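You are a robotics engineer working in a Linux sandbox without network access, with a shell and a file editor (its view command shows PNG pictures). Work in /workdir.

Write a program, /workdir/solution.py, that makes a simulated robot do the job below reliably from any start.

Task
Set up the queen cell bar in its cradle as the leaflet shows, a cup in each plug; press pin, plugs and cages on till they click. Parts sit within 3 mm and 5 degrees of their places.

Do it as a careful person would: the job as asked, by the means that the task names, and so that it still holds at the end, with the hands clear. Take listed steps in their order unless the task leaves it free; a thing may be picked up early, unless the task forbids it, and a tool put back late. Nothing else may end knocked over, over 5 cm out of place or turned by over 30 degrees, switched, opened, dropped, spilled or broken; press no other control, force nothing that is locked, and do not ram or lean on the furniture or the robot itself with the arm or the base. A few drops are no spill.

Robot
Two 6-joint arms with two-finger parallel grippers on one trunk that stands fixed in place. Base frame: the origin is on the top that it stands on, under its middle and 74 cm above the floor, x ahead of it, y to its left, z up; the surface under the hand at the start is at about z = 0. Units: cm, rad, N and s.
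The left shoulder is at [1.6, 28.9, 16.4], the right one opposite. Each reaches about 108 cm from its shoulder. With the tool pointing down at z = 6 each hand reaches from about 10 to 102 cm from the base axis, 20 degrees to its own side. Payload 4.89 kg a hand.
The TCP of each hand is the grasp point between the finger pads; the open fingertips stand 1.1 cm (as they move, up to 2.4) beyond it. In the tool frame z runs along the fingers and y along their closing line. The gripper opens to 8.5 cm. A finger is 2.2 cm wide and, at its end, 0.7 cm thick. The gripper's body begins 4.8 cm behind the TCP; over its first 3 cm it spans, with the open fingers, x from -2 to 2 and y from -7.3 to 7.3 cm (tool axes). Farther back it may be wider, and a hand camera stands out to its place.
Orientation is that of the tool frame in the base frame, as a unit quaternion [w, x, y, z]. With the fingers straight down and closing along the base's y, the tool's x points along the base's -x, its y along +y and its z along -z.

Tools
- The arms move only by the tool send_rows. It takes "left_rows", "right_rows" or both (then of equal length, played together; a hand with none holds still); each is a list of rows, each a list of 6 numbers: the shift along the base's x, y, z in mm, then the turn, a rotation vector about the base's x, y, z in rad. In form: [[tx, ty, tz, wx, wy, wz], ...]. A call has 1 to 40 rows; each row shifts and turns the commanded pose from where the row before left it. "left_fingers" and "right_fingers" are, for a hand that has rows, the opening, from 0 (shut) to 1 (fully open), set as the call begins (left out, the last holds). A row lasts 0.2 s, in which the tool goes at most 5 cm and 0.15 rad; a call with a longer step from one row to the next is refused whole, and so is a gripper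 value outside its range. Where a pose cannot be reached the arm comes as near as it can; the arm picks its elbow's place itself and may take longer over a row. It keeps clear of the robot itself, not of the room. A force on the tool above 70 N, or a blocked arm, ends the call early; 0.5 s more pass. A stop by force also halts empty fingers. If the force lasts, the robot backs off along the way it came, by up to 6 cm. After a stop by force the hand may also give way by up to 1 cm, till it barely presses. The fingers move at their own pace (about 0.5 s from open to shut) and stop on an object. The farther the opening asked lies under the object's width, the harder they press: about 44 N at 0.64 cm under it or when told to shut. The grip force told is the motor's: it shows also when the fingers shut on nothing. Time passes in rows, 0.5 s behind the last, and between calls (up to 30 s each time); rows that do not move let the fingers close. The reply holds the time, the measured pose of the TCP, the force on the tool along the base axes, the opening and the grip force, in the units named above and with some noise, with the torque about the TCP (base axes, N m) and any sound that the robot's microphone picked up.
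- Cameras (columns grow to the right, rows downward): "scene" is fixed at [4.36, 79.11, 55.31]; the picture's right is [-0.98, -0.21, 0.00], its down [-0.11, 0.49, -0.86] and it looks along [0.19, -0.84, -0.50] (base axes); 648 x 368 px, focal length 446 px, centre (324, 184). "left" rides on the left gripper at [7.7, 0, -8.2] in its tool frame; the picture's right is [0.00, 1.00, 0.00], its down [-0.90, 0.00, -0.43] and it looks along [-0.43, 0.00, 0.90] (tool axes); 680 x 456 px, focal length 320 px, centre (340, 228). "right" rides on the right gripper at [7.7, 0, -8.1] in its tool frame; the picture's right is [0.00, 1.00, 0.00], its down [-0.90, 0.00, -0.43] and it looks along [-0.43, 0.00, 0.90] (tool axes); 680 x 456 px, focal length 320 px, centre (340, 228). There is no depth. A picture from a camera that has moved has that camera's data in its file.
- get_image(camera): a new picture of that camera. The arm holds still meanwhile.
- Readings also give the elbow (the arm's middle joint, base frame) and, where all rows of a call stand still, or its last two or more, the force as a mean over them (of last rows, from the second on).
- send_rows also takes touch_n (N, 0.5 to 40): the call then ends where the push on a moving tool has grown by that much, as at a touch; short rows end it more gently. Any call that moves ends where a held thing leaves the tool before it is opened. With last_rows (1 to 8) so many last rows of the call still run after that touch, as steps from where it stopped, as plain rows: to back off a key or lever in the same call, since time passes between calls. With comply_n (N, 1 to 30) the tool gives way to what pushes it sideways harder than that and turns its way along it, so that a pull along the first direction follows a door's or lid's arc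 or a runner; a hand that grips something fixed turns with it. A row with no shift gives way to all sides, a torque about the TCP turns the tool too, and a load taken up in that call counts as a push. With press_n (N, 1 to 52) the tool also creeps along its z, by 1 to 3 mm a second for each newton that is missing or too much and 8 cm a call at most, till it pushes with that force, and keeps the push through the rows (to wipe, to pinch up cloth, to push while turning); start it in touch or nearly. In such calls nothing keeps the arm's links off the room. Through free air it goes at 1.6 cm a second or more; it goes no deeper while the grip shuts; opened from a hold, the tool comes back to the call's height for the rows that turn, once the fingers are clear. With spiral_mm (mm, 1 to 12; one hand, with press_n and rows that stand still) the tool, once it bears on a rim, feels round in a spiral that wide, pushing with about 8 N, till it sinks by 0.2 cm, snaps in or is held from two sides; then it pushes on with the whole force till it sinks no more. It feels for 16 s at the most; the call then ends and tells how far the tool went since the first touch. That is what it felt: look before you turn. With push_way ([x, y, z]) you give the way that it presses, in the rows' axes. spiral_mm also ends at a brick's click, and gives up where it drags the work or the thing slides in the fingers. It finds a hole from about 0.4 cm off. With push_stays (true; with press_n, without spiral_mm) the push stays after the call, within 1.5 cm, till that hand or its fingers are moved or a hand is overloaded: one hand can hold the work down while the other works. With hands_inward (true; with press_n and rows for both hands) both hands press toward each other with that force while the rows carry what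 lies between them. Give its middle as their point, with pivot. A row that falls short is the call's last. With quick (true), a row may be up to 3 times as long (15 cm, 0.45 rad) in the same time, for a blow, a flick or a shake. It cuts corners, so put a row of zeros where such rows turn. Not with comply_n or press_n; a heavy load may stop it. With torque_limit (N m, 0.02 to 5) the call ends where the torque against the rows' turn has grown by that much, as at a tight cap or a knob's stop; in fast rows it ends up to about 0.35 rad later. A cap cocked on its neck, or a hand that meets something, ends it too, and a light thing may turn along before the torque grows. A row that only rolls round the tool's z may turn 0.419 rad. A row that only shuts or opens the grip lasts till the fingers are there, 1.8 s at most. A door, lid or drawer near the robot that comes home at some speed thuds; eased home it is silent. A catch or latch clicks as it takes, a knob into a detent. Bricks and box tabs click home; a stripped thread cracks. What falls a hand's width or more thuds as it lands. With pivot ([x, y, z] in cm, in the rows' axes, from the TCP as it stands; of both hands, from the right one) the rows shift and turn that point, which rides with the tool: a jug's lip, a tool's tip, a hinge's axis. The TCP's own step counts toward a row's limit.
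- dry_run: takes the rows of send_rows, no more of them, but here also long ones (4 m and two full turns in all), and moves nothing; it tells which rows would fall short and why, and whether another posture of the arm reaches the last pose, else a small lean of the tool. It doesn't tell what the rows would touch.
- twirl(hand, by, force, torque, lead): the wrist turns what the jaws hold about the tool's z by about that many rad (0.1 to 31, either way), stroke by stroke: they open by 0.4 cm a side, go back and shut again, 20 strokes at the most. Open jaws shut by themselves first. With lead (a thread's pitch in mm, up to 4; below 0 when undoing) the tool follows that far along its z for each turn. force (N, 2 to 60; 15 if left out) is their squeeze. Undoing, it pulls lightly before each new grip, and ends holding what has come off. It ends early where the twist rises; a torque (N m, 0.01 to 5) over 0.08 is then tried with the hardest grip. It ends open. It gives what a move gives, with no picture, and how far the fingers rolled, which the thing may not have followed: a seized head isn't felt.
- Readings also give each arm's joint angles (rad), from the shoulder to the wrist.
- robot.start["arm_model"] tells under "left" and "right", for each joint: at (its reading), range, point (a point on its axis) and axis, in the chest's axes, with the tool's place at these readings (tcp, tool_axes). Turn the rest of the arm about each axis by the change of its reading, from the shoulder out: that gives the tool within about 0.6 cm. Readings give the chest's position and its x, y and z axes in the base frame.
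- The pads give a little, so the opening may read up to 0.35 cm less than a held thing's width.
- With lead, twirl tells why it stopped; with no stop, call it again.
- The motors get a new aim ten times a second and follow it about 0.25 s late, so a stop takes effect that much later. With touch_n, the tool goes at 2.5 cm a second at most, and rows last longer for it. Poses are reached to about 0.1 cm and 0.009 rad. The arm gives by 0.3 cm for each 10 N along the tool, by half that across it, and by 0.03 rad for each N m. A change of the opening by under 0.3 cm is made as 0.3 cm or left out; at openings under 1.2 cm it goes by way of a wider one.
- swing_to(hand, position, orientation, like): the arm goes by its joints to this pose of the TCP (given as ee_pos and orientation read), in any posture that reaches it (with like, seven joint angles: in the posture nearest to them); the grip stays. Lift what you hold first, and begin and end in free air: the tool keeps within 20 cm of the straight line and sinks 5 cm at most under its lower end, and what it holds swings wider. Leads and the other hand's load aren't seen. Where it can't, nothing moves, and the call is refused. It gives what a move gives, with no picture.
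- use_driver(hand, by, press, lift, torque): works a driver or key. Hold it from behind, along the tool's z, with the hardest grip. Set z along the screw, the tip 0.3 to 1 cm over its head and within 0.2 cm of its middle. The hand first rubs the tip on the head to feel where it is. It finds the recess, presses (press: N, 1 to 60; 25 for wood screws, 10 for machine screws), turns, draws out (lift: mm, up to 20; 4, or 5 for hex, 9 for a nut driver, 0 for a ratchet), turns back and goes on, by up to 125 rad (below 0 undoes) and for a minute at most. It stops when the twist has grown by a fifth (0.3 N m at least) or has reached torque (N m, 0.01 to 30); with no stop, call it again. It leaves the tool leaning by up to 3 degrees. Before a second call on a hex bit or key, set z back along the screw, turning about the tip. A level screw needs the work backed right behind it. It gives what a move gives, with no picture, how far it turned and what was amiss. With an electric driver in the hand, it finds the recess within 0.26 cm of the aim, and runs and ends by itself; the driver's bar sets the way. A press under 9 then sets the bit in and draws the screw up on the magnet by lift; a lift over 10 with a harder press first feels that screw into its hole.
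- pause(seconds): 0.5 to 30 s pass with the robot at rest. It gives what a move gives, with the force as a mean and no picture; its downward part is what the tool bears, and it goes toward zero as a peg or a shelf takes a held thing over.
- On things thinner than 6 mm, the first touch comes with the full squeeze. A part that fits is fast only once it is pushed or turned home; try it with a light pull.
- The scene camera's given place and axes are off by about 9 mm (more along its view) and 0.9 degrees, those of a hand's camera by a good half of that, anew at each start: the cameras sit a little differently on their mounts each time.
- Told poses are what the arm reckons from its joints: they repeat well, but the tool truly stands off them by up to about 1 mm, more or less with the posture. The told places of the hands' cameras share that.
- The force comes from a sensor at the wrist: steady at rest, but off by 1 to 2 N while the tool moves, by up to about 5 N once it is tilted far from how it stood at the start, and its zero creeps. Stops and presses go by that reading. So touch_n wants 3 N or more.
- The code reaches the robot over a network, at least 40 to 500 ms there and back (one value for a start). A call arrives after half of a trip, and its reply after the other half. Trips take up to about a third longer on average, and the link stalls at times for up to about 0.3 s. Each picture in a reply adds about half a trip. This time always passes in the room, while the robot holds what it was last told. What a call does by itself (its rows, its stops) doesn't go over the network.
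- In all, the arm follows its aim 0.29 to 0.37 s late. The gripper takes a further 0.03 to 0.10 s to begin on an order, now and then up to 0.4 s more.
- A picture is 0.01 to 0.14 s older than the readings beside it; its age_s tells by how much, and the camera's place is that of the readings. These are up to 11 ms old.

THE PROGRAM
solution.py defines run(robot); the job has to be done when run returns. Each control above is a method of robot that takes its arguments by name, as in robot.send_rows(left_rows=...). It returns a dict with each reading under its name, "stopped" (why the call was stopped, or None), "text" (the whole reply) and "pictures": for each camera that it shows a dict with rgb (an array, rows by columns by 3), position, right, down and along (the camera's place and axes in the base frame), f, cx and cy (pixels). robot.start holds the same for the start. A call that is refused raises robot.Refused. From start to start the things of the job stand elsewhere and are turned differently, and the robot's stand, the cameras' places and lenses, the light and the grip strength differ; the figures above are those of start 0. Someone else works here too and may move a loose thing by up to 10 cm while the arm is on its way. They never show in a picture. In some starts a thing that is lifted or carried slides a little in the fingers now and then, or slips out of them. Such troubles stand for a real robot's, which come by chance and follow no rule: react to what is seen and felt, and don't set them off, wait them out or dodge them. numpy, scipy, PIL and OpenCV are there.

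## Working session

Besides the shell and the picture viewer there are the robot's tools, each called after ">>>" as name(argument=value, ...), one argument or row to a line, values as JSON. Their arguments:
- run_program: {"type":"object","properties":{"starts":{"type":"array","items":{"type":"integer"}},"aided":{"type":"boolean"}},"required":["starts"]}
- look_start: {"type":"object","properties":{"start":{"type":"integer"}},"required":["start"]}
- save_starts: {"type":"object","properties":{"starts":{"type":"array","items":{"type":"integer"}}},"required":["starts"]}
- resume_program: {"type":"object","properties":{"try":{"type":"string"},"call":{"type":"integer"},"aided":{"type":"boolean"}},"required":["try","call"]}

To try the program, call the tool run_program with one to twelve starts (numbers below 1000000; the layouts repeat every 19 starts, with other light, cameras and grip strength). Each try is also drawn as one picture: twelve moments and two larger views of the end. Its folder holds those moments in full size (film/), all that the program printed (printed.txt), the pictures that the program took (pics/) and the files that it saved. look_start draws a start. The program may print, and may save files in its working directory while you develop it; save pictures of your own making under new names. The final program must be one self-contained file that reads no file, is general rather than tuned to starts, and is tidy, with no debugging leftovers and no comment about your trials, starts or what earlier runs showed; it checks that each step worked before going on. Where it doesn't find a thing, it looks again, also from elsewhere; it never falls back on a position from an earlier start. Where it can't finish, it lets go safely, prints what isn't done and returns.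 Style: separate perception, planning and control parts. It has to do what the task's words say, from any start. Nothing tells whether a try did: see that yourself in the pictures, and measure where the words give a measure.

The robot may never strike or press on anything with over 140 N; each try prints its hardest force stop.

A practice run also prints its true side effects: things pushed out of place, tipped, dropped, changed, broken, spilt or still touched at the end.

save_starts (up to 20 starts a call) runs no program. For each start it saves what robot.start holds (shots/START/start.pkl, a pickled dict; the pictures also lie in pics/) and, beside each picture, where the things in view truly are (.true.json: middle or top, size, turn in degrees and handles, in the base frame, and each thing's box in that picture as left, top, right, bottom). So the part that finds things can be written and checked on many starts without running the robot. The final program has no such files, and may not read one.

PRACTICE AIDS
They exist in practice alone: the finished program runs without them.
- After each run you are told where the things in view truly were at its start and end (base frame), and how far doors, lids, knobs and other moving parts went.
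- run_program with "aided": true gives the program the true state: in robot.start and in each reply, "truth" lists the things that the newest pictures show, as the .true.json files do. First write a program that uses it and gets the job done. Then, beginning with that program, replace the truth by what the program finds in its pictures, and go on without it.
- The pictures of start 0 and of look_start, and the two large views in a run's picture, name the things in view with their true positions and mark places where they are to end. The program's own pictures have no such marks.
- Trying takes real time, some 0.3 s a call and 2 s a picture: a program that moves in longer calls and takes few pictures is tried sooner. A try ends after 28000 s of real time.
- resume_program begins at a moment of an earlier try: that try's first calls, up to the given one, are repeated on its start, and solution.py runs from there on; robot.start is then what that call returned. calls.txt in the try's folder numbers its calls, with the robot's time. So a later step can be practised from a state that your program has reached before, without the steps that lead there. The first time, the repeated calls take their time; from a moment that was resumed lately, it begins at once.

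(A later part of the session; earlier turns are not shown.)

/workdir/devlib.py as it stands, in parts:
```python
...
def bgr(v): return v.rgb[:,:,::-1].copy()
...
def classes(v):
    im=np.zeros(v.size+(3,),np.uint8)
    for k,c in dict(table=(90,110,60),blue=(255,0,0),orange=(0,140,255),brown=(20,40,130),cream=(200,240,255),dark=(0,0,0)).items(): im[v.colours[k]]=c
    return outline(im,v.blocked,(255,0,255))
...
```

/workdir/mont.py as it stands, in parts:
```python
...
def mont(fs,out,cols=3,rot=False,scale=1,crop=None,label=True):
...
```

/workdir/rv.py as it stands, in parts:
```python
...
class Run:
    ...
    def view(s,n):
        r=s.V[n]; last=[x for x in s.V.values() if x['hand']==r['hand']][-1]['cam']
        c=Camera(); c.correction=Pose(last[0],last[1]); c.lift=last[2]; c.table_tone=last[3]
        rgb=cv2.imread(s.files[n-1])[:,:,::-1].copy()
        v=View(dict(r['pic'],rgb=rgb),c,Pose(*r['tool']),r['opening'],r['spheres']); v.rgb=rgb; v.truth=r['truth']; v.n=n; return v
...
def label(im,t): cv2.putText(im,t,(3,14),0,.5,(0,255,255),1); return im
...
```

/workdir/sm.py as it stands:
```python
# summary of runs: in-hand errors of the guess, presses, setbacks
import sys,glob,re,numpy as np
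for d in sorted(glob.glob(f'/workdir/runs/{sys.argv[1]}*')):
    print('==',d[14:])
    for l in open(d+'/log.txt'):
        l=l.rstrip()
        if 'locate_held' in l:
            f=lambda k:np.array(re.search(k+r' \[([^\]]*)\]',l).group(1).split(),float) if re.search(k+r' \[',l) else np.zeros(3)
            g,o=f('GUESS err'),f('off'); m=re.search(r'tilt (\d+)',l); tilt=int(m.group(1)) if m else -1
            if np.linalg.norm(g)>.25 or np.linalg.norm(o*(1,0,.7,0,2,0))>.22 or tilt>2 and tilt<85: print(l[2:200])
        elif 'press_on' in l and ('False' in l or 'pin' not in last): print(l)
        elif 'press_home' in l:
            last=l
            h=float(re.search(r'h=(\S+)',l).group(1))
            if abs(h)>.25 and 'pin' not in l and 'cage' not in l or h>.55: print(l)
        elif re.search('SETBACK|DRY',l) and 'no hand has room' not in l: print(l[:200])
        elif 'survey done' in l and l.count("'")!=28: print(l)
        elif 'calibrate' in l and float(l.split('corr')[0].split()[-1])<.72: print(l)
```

>>> run_program(
  starts=[36,37,38,39,40,41,42,43,44,45,46,47],
  aided=true,
)

```text
start 36: the program ran to its end; ended at 852 s after 460 calls; force stops 0; side effects: none; picture: runs/027_start36/film.png
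truly, at the start (base frame, cm): cell bar middle [16.6, -16.3, 0.9], turned 34.0 degrees; cell cup middle [34.8, 3.7, 0.9], turned 74.0 degrees; cell cup middle [58.9, 9.7, 0.9], turned 46.0 degrees; cell cup middle [31.7, 16.5, 0.9], turned 7.0 degrees; cell cup middle [17.8, 13.5, 0.9], turned -110.0 degrees; cup plug middle [48.7, 8.4, 1.1], turned -104.0 degrees; queen cage middle [28.6, -68.7, 1.5], turned -156.0 degrees; cup plug middle [35.3, 23.2, 1.1], turned 5.0 degrees; queen cage middle [38.4, -51.7, 1.5], turned 14.0 degrees; cup plug middle [29.5, 10.5, 1.1], turned -26.0 degrees; queen cage middle [46.6, -17.0, 1.5], turned 109.0 degrees; cup plug middle [47.3, -24.7, 1.1], turned 138.0 degrees; queen cage middle [45.8, -38.1, 1.5], turned 46.0 degrees; year pin middle [47.4, -47.2, 0.8], turned 103.0 degrees; leaflet middle [64.5, -19.8, 13.3], turned -91.0 degrees
truly, at the end (base frame, cm): cell bar middle [37.5, -20.0, 3.5], turned 90.0 degrees; queen cage middle [37.5, -29.5, 7.2], turned -44.0 degrees; queen cage middle [37.5, -23.5, 7.2], turned 46.0 degrees; cup plug middle [37.5, -16.5, 4.8], turned 4.0 degrees; queen cage middle [37.5, -16.5, 7.2], turned 48.0 degrees; cup plug middle [37.5, -10.5, 4.8], turned 168.0 degrees; queen cage middle [37.5, -10.5, 7.2], turned 61.0 degrees; year pin middle [37.5, -20.0, 3.8], turned -93.0 degrees
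The cell bar is set up.

start 37: the program ran to its end; ended at 678 s after 459 calls; force stops 0; side effects: none; picture: runs/027_start37/film.png
truly, at the start (base frame, cm): cell bar middle [32.3, 12.7, 0.9], turned 80.0 degrees; cell cup middle [47.3, 15.5, 0.9], turned 45.0 degrees; cell cup middle [44.5, -10.8, 0.9], turned -37.0 degrees; cup plug middle [57.6, 30.7, 1.1], turned 104.0 degrees; queen cage middle [48.6, -25.7, 1.5], turned 14.0 degrees; cup plug middle [47.2, 1.8, 1.1], turned -87.0 degrees; queen cage middle [37.8, -30.0, 1.5], turned -30.0 degrees; cup plug middle [23.0, -3.6, 1.1], turned -35.0 degrees; queen cage middle [50.7, -35.6, 1.5], turned 84.0 degrees; cup plug middle [16.0, 33.6, 1.1], turned -36.0 degrees; queen cage middle [37.6, -39.5, 1.5], turned -44.0 degrees; year pin middle [57.9, -32.9, 0.8], turned 43.0 degrees; leaflet middle [66.6, -1.8, 13.3], turned -93.0 degrees
truly, at the end (base frame, cm): cell bar middle [37.5, -10.0, 3.5], turned 90.0 degrees; queen cage middle [37.5, -0.5, 7.2], turned 104.0 degrees; queen cage middle [37.5, -6.5, 7.2], turned 28.0 degrees; queen cage middle [37.5, -19.5, 7.2], turned 29.0 degrees; queen cage middle [37.5, -13.5, 7.2], turned 31.0 degrees; year pin middle [37.5, -10.0, 3.8], turned 73.0 degrees
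The cell bar is set up.

start 38: the program ran to its end; ended at 780 s after 484 calls; force stops 0; side effects: none; picture: runs/027_start38/film.png
truly, at the start (base frame, cm): cell bar middle [21.9, -23.5, 0.9], turned 77.0 degrees; cell cup middle [48.3, 0.6, 0.9], turned -151.0 degrees; cell cup middle [47.1, 9.3, 0.9], turned 25.0 degrees; cup plug middle [17.1, 4.7, 1.1], turned 133.0 degrees; queen cage middle [51.1, -25.8, 1.5], turned -92.0 degrees; cup plug middle [29.3, 35.8, 1.1], turned -63.0 degrees; queen cage middle [32.6, -23.8, 1.5], turned -165.0 degrees; cup plug middle [15.9, 31.4, 1.1], turned 176.0 degrees; queen cage middle [58.0, -29.9, 1.5], turned -69.0 degrees; cup plug middle [43.4, 16.0, 1.1], turned -178.0 degrees; queen cage middle [27.4, -46.1, 1.5], turned -34.0 degrees; year pin middle [41.7, -35.8, 0.8], turned -63.0 degrees; leaflet middle [65.7, -0.8, 13.3], turned -85.0 degrees
truly, at the end (base frame, cm): cell bar middle [37.5, 0.0, 3.5], turned 90.0 degrees; cell cup middle [37.5, -9.5, 6.2], turned -166.0 degrees; cell cup middle [37.5, -3.5, 6.2], turned 10.0 degrees; cell cup middle [37.5, 3.5, 6.2], turned -79.0 degrees; cell cup middle [37.6, 9.5, 6.2], turned 106.0 degrees; cup plug middle [37.5, -9.5, 4.8], turned 132.0 degrees; queen cage middle [37.5, -3.5, 7.2], turned 167.0 degrees; cup plug middle [37.5, 3.5, 4.8], turned -93.0 degrees; queen cage middle [37.5, 9.5, 7.2], turned 61.0 degrees; cup plug middle [37.5, 9.5, 4.8], turned -125.0 degrees; queen cage middle [37.5, -9.5, 7.2], turned 47.0 degrees; cup plug middle [37.5, -3.5, 4.8], turned 108.0 degrees; queen cage middle [37.5, 3.5, 7.2], turned -179.0 degrees; year pin middle [37.5, 0.0, 3.8], turned -90.0 degrees
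While seating a cage: the right arm was held up on its way.
The cell bar is set up.

start 39: the program ran to its end; ended at 891 s after 530 calls; force stops 0; side effects: none; picture: runs/027_start39/film.png
truly, at the start (base frame, cm): cell bar middle [12.4, -19.2, 0.9], turned -163.0 degrees; cell cup middle [35.3, 13.5, 0.9], turned -173.0 degrees; cell cup middle [30.1, -22.3, 0.9], turned 59.0 degrees; cell cup middle [34.5, 21.2, 0.9], turned 53.0 degrees; cup plug middle [47.2, 19.4, 1.1], turned -22.0 degrees; queen cage middle [46.9, -44.6, 1.5], turned 159.0 degrees; cup plug middle [31.7, -13.8, 1.1], turned 36.0 degrees; cup plug middle [47.3, -2.1, 1.1], turned -142.0 degrees; queen cage middle [48.9, -57.2, 1.5], turned -11.0 degrees; cup plug middle [46.8, -28.5, 1.1], turned -84.0 degrees; queen cage middle [33.6, -38.4, 1.5], turned -19.0 degrees; year pin middle [20.4, -44.1, 0.8], turned -69.0 degrees; leaflet middle [66.0, -15.2, 13.3], turned -86.0 degrees
truly, at the end (base frame, cm): cell bar middle [37.5, -20.0, 3.5], turned 90.0 degrees; queen cage middle [37.5, -23.5, 7.2], turned 60.0 degrees; queen cage middle [37.5, -29.5, 7.2], turned 47.0 degrees; queen cage middle [37.5, -16.5, 7.2], turned 47.0 degrees; queen cage middle [37.5, -10.5, 7.2], turned 46.0 degrees; year pin middle [37.5, -20.0, 3.8], turned 118.0 degrees
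While seating a plug: the fingers shut to 1.28 cm on what should be 2.10 cm wide.
The cell bar is set up.

start 40: the program ran to its end; ended at 689 s after 467 calls; force stops 0; side effects: none; picture: runs/027_start40/film.png
truly, at the start (base frame, cm): cell bar middle [29.5, -9.6, 0.9], turned -96.0 degrees; cell cup middle [35.2, 27.3, 0.9], turned 179.0 degrees; cell cup middle [14.5, 18.3, 0.9], turned -156.0 degrees; cell cup middle [14.4, -0.8, 0.9], turned -142.0 degrees; cell cup middle [50.7, 26.0, 0.9], turned 65.0 degrees; cup plug middle [26.0, 16.7, 1.1], turned 78.0 degrees; queen cage middle [23.8, -30.8, 1.5], turned 42.0 degrees; cup plug middle [25.6, 21.7, 1.1], turned -88.0 degrees; queen cage middle [18.8, -12.6, 1.5], turned 46.0 degrees; cup plug middle [20.6, -2.3, 1.1], turned 69.0 degrees; queen cage middle [22.8, -45.7, 1.5], turned -70.0 degrees; cup plug middle [45.3, 29.2, 1.1], turned -167.0 degrees; queen cage middle [43.0, -4.2, 1.5], turned 94.0 degrees; year pin middle [37.3, -39.1, 0.8], turned -56.0 degrees; leaflet middle [65.4, -2.3, 13.3], turned -91.0 degrees
truly, at the end (base frame, cm): cell bar middle [37.5, -5.0, 3.5], turned -90.0 degrees; cell cup middle [37.5, -14.5, 6.2], turned 135.0 degrees; cell cup middle [37.5, 4.5, 6.2], turned 174.0 degrees; cell cup middle [37.5, -1.5, 6.2], turned -37.0 degrees; cell cup middle [37.5, -8.5, 6.2], turned 20.0 degrees; cup plug middle [37.5, -1.5, 4.8], turned 32.0 degrees; queen cage middle [37.5, -14.5, 7.2], turned 44.0 degrees; cup plug middle [37.5, -8.5, 4.8], turned -151.0 degrees; queen cage middle [37.5, -8.5, 7.2], turned 165.0 degrees; cup plug middle [37.5, 4.5, 4.8], turned 69.0 degrees; queen cage middle [37.5, -1.5, 7.2], turned 166.0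 degrees; cup plug middle [37.5, -14.5, 4.8], turned 133.0 degrees; queen cage middle [37.5, 4.5, 7.2], turned -93.0 degrees; year pin middle [37.5, -5.0, 3.8], turned -93.0 degrees
The cell bar is set up.

start 41: the program ran to its end; ended at 1055 s after 537 calls; force stops 0; side effects: none; picture: runs/027_start41/film.png
truly, at the start (base frame, cm): cell bar middle [43.5, -24.4, 0.9], turned -90.0 degrees; cell cup middle [42.9, 27.3, 0.9], turned 112.0 degrees; cup plug middle [2.7, 12.4, 1.1], turned 78.0 degrees; queen cage middle [33.0, -30.6, 1.5], turned 57.0 degrees; cup plug middle [52.0, 37.5, 1.1], turned -162.0 degrees; queen cage middle [10.4, -10.6, 1.5], turned -150.0 degrees; cup plug middle [29.2, 25.5, 1.1], turned 119.0 degrees; queen cage middle [35.3, -48.1, 1.5], turned 115.0 degrees; cup plug middle [43.9, -3.6, 1.1], turned 8.0 degrees; queen cage middle [19.3, -25.8, 1.5], turned 83.0 degrees; leaflet middle [58.5, -8.9, 13.3], turned -87.0 degrees
truly, at the end (base frame, cm): cell bar middle [32.5, -5.0, 3.5], turned -90.0 degrees; cell cup middle [32.5, -14.5, 6.2], turned 67.0 degrees; queen cage middle [32.5, -8.5, 7.2], turned 44.0 degrees; queen cage middle [32.5, -1.5, 7.2], turned 60.0 degrees; queen cage middle [32.5, 4.5, 7.2], turned 45.0 degrees; cup plug middle [32.5, -8.5, 4.8], turned -37.0 degrees; queen cage middle [32.5, -14.5, 7.2], turned 44.0 degrees; year pin middle [32.5, -5.0, 3.8], turned -76.0 degrees
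While seating a plug: the fingers shut to 1.27 cm on what should be 2.10 cm wide.
While seating a plug: it lies otherwise than planned for.
While seating a cage: it lies otherwise than planned for.
The cell bar is set up.

start 42: the program ran to its end; ended at 126 s after 82 calls; force stops 0; side effects: none; picture: runs/027_start42/film.png
truly, at the start (base frame, cm): cell bar middle [22.6, -12.1, 0.9], turned 62.0 degrees; cell cup middle [55.7, 19.1, 0.9], turned 100.0 degrees; cell cup middle [16.6, 8.1, 0.9], turned -32.0 degrees; cell cup middle [21.8, 34.0, 0.9], turned 35.0 degrees; cell cup middle [32.9, 31.1, 0.9], turned 75.0 degrees; cup plug middle [24.7, 5.6, 1.1], turned -41.0 degrees; queen cage middle [44.3, -16.1, 1.5], turned 60.0 degrees; cup plug middle [30.2, 9.2, 1.1], turned 129.0 degrees; queen cage middle [31.1, -44.3, 1.5], turned 159.0 degrees; cup plug middle [38.0, 25.7, 1.1], turned 116.0 degrees; queen cage middle [43.1, -28.8, 1.5], turned 12.0 degrees; cup plug middle [23.4, 15.5, 1.1], turned -111.0 degrees; queen cage middle [45.5, -38.7, 1.5], turned 172.0 degrees; year pin middle [24.9, -32.8, 0.8], turned -72.0 degrees; leaflet middle [63.9, -19.5, 13.3], turned -96.0 degrees; top bar middle [49.9, 50.5, 0.9], turned -90.0 degrees
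truly, at the end (base frame, cm): cell bar middle [22.6, -12.1, 0.9], turned 62.0 degrees; cell cup middle [55.7, 19.1, 0.9], turned 100.0 degrees; cell cup middle [16.6, 8.1, 0.9], turned -32.0 degrees; cell cup middle [21.8, 34.0, 0.9], turned 35.0 degrees; cell cup middle [32.9, 31.1, 0.9], turned 75.0 degrees; cup plug middle [24.7, 5.6, 1.1], turned -41.0 degrees; queen cage middle [44.3, -16.1, 1.5], turned 60.0 degrees; cup plug middle [30.2, 9.2, 1.1], turned 129.0 degrees; queen cage middle [31.1, -44.3, 1.5], turned 159.0 degrees; cup plug middle [38.0, 25.7, 1.1], turned 116.0 degrees; queen cage middle [43.1, -28.8, 1.5], turned 12.0 degrees; cup plug middle [23.4, 15.5, 1.1], turned -111.0 degrees; queen cage middle [45.5, -38.7, 1.5], turned 172.0 degrees; year pin middle [24.9, -32.8, 0.8], turned -72.0 degrees
Stopped: the right camera could not be matched to the cradle.  Not seated: 1 x bar, 1 x pin, 4 x plug, 4 x cup, 4 x cage.

start 43: the program ran to its end; ended at 872 s after 514 calls; force stops 0; side effects: none; picture: runs/027_start43/film.png
truly, at the start (base frame, cm): cell bar middle [23.5, 5.4, 0.9], turned 79.0 degrees; cell cup middle [41.5, 5.1, 0.9], turned -69.0 degrees; cup plug middle [43.6, 31.0, 1.1], turned 52.0 degrees; queen cage middle [31.8, -34.2, 1.5], turned -110.0 degrees; cup plug middle [26.2, 31.0, 1.1], turned -150.0 degrees; queen cage middle [19.8, -17.3, 1.5], turned -5.0 degrees; cup plug middle [47.2, 22.5, 1.1], turned -116.0 degrees; queen cage middle [8.4, -6.7, 1.5], turned 84.0 degrees; cup plug middle [14.9, 3.6, 1.1], turned 111.0 degrees; queen cage middle [38.2, -25.1, 1.5], turned 18.0 degrees; year pin middle [18.1, -28.7, 0.8], turned 107.0 degrees; leaflet middle [57.6, -3.1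, 13.3], turned -98.0 degrees
truly, at the end (base frame, cm): cell bar middle [32.5, -5.0, 3.5], turned 90.0 degrees; cell cup middle [32.5, -1.5, 6.2], turned 29.0 degrees; cell cup middle [32.5, 4.5, 6.2], turned 84.0 degrees; cell cup middle [32.5, -8.5, 6.2], turned -124.0 degrees; cup plug middle [32.5, -8.5, 4.8], turned 66.0 degrees; queen cage middle [32.5, -1.5, 7.2], turned 57.0 degrees; cup plug middle [32.5, 4.5, 4.8], turned -90.0 degrees; queen cage middle [32.5, -14.5, 7.2], turned -60.0 degrees; queen cage middle [32.5, 4.5, 7.2], turned 59.0 degrees; cup plug middle [32.5, -1.5, 4.8], turned 126.0 degrees; queen cage middle [32.5, -8.5, 7.2], turned 60.0 degrees; year pin middle [32.5, -5.0, 3.8], turned 57.0 degrees
The cell bar is set up.

start 44: the program ran to its end; ended at 859 s after 475 calls; force stops 0; side effects: none; picture: runs/027_start44/film.png
truly, at the start (base frame, cm): cell bar middle [20.1, 0.2, 0.9], turned -98.0 degrees; cell cup middle [49.0, -3.6, 0.9], turned -100.0 degrees; cell cup middle [33.9, 45.2, 0.9], turned 152.0 degrees; cell cup middle [26.1, 20.4, 0.9], turned -174.0 degrees; cell cup middle [32.8, 40.6, 0.9], turned -162.0 degrees; cup plug middle [49.1, 24.9, 1.1], turned -51.0 degrees; queen cage middle [28.6, -11.0, 1.5], turned -110.0 degrees; cup plug middle [44.6, 26.0, 1.1], turned 12.0 degrees; queen cage middle [38.5, -23.5, 1.5], turned 51.0 degrees; cup plug middle [37.4, 22.5, 1.1], turned 95.0 degrees; queen cage middle [25.9, -43.5, 1.5], turned 161.0 degrees; cup plug middle [47.1, 12.3, 1.1], turned -55.0 degrees; queen cage middle [49.6, -20.2, 1.5], turned -94.0 degrees; year pin middle [42.6, -14.9, 0.8], turned -18.0 degrees; leaflet middle [64.7, 6.6, 13.3], turned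 -95.0 degrees; top bar middle [49.9, 60.5, 0.9], turned -90.0 degrees
truly, at the end (base frame, cm): cell bar middle [37.5, 0.0, 3.5], turned -90.0 degrees; cell cup middle [37.6, -9.5, 6.2], turned -118.0 degrees; cell cup middle [37.5, -3.5, 6.2], turned 77.0 degrees; cell cup middle [37.6, 3.5, 6.2], turned 171.0 degrees; cell cup middle [37.6, 9.5, 6.2], turned 140.0 degrees; cup plug middle [37.5, -3.5, 4.8], turned -127.0 degrees; queen cage middle [37.5, 3.5, 7.2], turned 91.0 degrees; cup plug middle [37.5, -9.5, 4.8], turned -48.0 degrees; queen cage middle [37.5, -3.5, 7.2], turned 59.0 degrees; cup plug middle [37.5, 9.5, 4.8], turned 66.0 degrees; queen cage middle [37.5, 9.5, 7.2], turned 43.0 degrees; cup plug middle [37.5, 3.5, 4.8], turned -114.0 degrees; queen cage middle [37.5, -9.5, 7.2], turned 46.0 degrees; year pin middle [37.5, 0.0, 3.8], turned 75.0 degrees
The cell bar is set up.

start 45: the program ran to its end; ended at 739 s after 456 calls; force stops 0; side effects: none; picture: runs/027_start45/film.png
truly, at the start (base frame, cm): cell bar middle [22.2, 19.7, 0.9], turned -100.0 degrees; cell cup middle [54.0, -8.7, 0.9], turned -116.0 degrees; cell cup middle [20.1, -4.9, 0.9], turned 9.0 degrees; cell cup middle [46.1, 4.1, 0.9], turned 126.0 degrees; cell cup middle [48.1, -1.0, 0.9], turned 98.0 degrees; cup plug middle [34.9, 25.4, 1.1], turned 143.0 degrees; queen cage middle [21.0, -11.1, 1.5], turned 29.0 degrees; cup plug middle [30.6, 1.9, 1.1], turned 93.0 degrees; queen cage middle [51.7, -16.3, 1.5], turned 134.0 degrees; cup plug middle [45.3, 32.3, 1.1], turned 29.0 degrees; queen cage middle [44.3, -7.2, 1.5], turned 64.0 degrees; cup plug middle [30.1, -18.9, 1.1], turned 163.0 degrees; queen cage middle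 [36.9, -41.6, 1.5], turned 167.0 degrees; year pin middle [50.8, -38.1, 0.8], turned 92.0 degrees; leaflet middle [68.1, -12.6, 13.3], turned -89.0 degrees; top bar middle [49.9, 50.5, 0.9], turned -90.0 degrees
truly, at the end (base frame, cm): cell bar middle [37.5, -10.0, 3.5], turned -90.0 degrees; cell cup middle [37.6, -0.4, 6.2], turned -85.0 degrees; cell cup middle [37.5, -6.4, 6.2], turned 127.0 degrees; cell cup middle [37.6, -19.4, 6.2], turned 83.0 degrees; cup plug middle [37.5, -19.5, 4.8], turned 82.0 degrees; queen cage middle [37.5, -13.5, 7.2], turned 166.0 degrees; cup plug middle [37.5, -0.5, 4.8], turned 138.0 degrees; queen cage middle [37.5, -19.5, 7.2], turned -47.0 degrees; cup plug middle [37.5, -6.5, 4.8], turned 44.0 degrees; queen cage middle [37.5, -6.5, 7.2], turned 31.0 degrees; cup plug middle [37.5, -13.5, 4.8], turned -138.0 degrees; queen cage middle [37.5, -0.5, 7.2], turned 33.0 degrees; year pin middle [37.5, -10.0, 3.8], turned -88.0 degrees
The cell bar is set up.

start 46: the program ran to its end; ended at 837 s after 544 calls; force stops 0; side effects: none; picture: runs/027_start46/film.png
truly, at the start (base frame, cm): cell bar middle [21.4, -15.1, 0.9], turned 102.0 degrees; cell cup middle [48.3, 29.8, 0.9], turned 106.0 degrees; cell cup middle [38.8, 14.9, 0.9], turned -10.0 degrees; cell cup middle [47.0, 35.8, 0.9], turned -50.0 degrees; cup plug middle [8.5, -3.2, 1.1], turned 170.0 degrees; queen cage middle [41.1, -16.6, 1.5], turned 77.0 degrees; cup plug middle [47.1, 12.7, 1.1], turned 152.0 degrees; queen cage middle [19.4, -35.0, 1.5], turned -179.0 degrees; cup plug middle [21.6, 6.0, 1.1], turned -68.0 degrees; queen cage middle [44.3, -26.2, 1.5], turned 24.0 degrees; cup plug middle [16.9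, 16.2, 1.1], turned 166.0 degrees; queen cage middle [39.5, 0.3, 1.5], turned -68.0 degrees; year pin middle [35.7, -28.0, 0.8], turned 51.0 degrees; leaflet middle [61.8, 1.0, 13.3], turned -93.0 degrees
truly, at the end (base frame, cm): cell bar middle [32.5, 0.0, 3.5], turned 90.0 degrees; cell cup middle [32.5, -9.5, 6.2], turned 92.0 degrees; cell cup middle [32.5, -3.5, 6.2], turned 35.0 degrees; cell cup middle [32.4, 9.5, 6.2], turned -156.0 degrees; cell cup middle [32.4, 3.5, 6.2], turned -66.0 degrees; cup plug middle [32.5, 9.5, 4.8], turned -129.0 degrees; queen cage middle [32.5, -9.5, 7.2], turned 33.0 degrees; cup plug middle [32.5, -9.5, 4.8], turned 166.0 degrees; queen cage middle [32.5, 9.5, 7.2], turned 15.0 degrees; cup plug middle [32.5, -3.5, 4.8], turned -53.0 degrees; queen cage middle [32.5, 3.5, 7.2], turned -177.0 degrees; cup plug middle [32.5, 3.5, 4.8], turned 180.0 degrees; queen cage middle [32.5, -3.5, 7.2], turned 42.0 degrees; year pin middle [32.5, 0.0, 3.8], turned -123.0 degrees
While seating a cage: the left arm was held up on its way.
The cell bar is set up.

start 47: the program ran to its end; ended at 748 s after 459 calls; force stops 0; side effects: none; picture: runs/027_start47/film.png
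truly, at the start (base frame, cm): cell bar middle [13.9, -3.5, 0.9], turned -111.0 degrees; cell cup middle [46.0, 27.0, 0.9], turned -30.0 degrees; cell cup middle [26.9, 18.5, 0.9], turned -176.0 degrees; cell cup middle [50.5, -6.4, 0.9], turned 101.0 degrees; cup plug middle [27.1, 41.5, 1.1], turned 136.0 degrees; queen cage middle [50.3, -24.1, 1.5], turned 2.0 degrees; cup plug middle [53.0, 28.3, 1.1], turned -177.0 degrees; queen cage middle [20.1, -30.0, 1.5], turned 158.0 degrees; cup plug middle [35.8, 35.3, 1.1], turned 175.0 degrees; queen cage middle [46.0, 12.6, 1.5], turned 38.0 degrees; cup plug middle [32.1, 20.9, 1.1], turned -127.0 degrees; queen cage middle [41.5, -20.9, 1.5], turned -80.0 degrees; leaflet middle [66.8, 8.9, 13.3], turned -90.0 degrees
truly, at the end (base frame, cm): cell bar middle [37.5, 0.0, 3.5], turned -90.0 degrees; cell cup middle [37.6, -9.5, 6.2], turned -74.0 degrees; cell cup middle [37.5, -3.5, 6.2], turned -83.0 degrees; cell cup middle [37.5, 9.5, 6.2], turned -175.0 degrees; cell cup middle [37.5, 3.5, 6.2], turned 103.0 degrees; cup plug middle [37.5, 9.5, 4.8], turned 121.0 degrees; queen cage middle [37.5, -3.5, 7.2], turned 59.0 degrees; cup plug middle [37.5, -9.5, 4.8], turned 123.0 degrees; queen cage middle [37.5, 9.5, 7.2], turned 14.0 degrees; cup plug middle [37.5, 3.5, 4.8], turned 84.0 degrees; queen cage middle [37.5, -9.5, 7.2], turned 85.0 degrees; cup plug middle [37.5, -3.5, 4.8], turned 173.0 degrees; queen cage middle [37.5, 3.5, 7.2], turned 47.0 degrees; year pin middle [37.5, 0.0, 3.8], turned -89.0 degrees
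The cell bar is set up.
```

```bash
cd /workdir; cat runs/027_start42/log.txt | cut -c1-200; python sm.py 027 | cut -c1-200; python - <<'EOF'
from rv import *
R=Run('027_start42'); ims=[]
for n in (1,3,5,7,9,10):
    v=R.view(n); ims+=[label(bgr(v),f'#{n}'),classes(v)]
mont(ims,'v/m.jpg',4)
EOF
```

```text
calibrate 6 [ 37.45 -10.14   0.  ] 89.48 0.17 corr [ 0.8  -0.28 -0.11] lift [0.   0.   0.02]
calibrate 11 [ 37.41 -10.18   0.  ] 89.93 0.17 corr [ 0.67 -0.17  0.07] lift [0.   0.   0.02]
calibrate 16 [37.47 -9.97  0.  ] 89.81 0.2 corr [0.53 0.17 0.21] lift [0.   0.   0.04]
SETBACK 119.4 #24 the right camera could not be matched to the cradle
END 125.4 24 cpu 4
== 027_start36
== 027_start37
  press_home plug ok=True h=-0.36 clicked=True lateral [ 0.17 -0.04]
== 027_start38
SETBACK 614.7 #50 the right arm was held up on its way
locate_held #57 cage off [ 0.35 -0.04  0.    0.    0.01 -0.  ] sup 0.61 ev 2.50 st 1 0.1s err [-0.03 -0.12 -0.31] true [37.6, 9.6, 12.6] yaw 59.0 tilt 1 GUESS err [-0.05 -0.08  0.04]
== 027_start39
SETBACK 438.3 #37 the fingers shut to 1.28 cm on what should be 2.10 cm wide
== 027_start40
== 027_start41
SETBACK 396.2 #33 the fingers shut to 1.27 cm on what should be 2.10 cm wide
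  press_home plug ok=True h=-0.29 clicked=True lateral [-0.03 -0.07]
SETBACK 454.4 #37 it lies otherwise than planned for
  press_home plug ok=True h=-0.28 clicked=True lateral [ 0.16 -0.04]
SETBACK 804.4 #56 it lies otherwise than planned for
== 027_start42
calibrate 6 [ 37.45 -10.14   0.  ] 89.48 0.17 corr [ 0.8  -0.28 -0.11] lift [0.   0.   0.02]
calibrate 11 [ 37.41 -10.18   0.  ] 89.93 0.17 corr [ 0.67 -0.17  0.07] lift [0.   0.   0.02]
calibrate 16 [37.47 -9.97  0.  ] 89.81 0.2 corr [0.53 0.17 0.21] lift [0.   0.   0.04]
SETBACK 119.4 #24 the right camera could not be matched to the cradle
== 027_start43
locate_held #64 cage off [-0.11 -0.05  0.    0.   -0.01  0.  ] sup 0.54 ev 1.94 st 1 0.1s err [0.07 0.02 0.26] true [32.5, 4.5, 12.4] yaw 59.0 tilt 2 GUESS err [-0.04 -0.03  0.28]
== 027_start44
== 027_start45
== 027_start46
  press_home plug ok=True h=-0.44 clicked=True lateral [ 0.1  -0.16]
SETBACK 651.5 #55 the left arm was held up on its way
== 027_start47
locate_held #50 cage off [ 0.07 -0.    0.   -0.    0.02 -0.  ] sup 0.48 ev -0.33 st 1 0.1s err [-0.02 -0.26 -0.  ] true [37.4, -9.2, 12.7] yaw 84.0 tilt 1 GUESS err [-0.01 -0.24  0.08]
```

View /workdir/v/m.jpg

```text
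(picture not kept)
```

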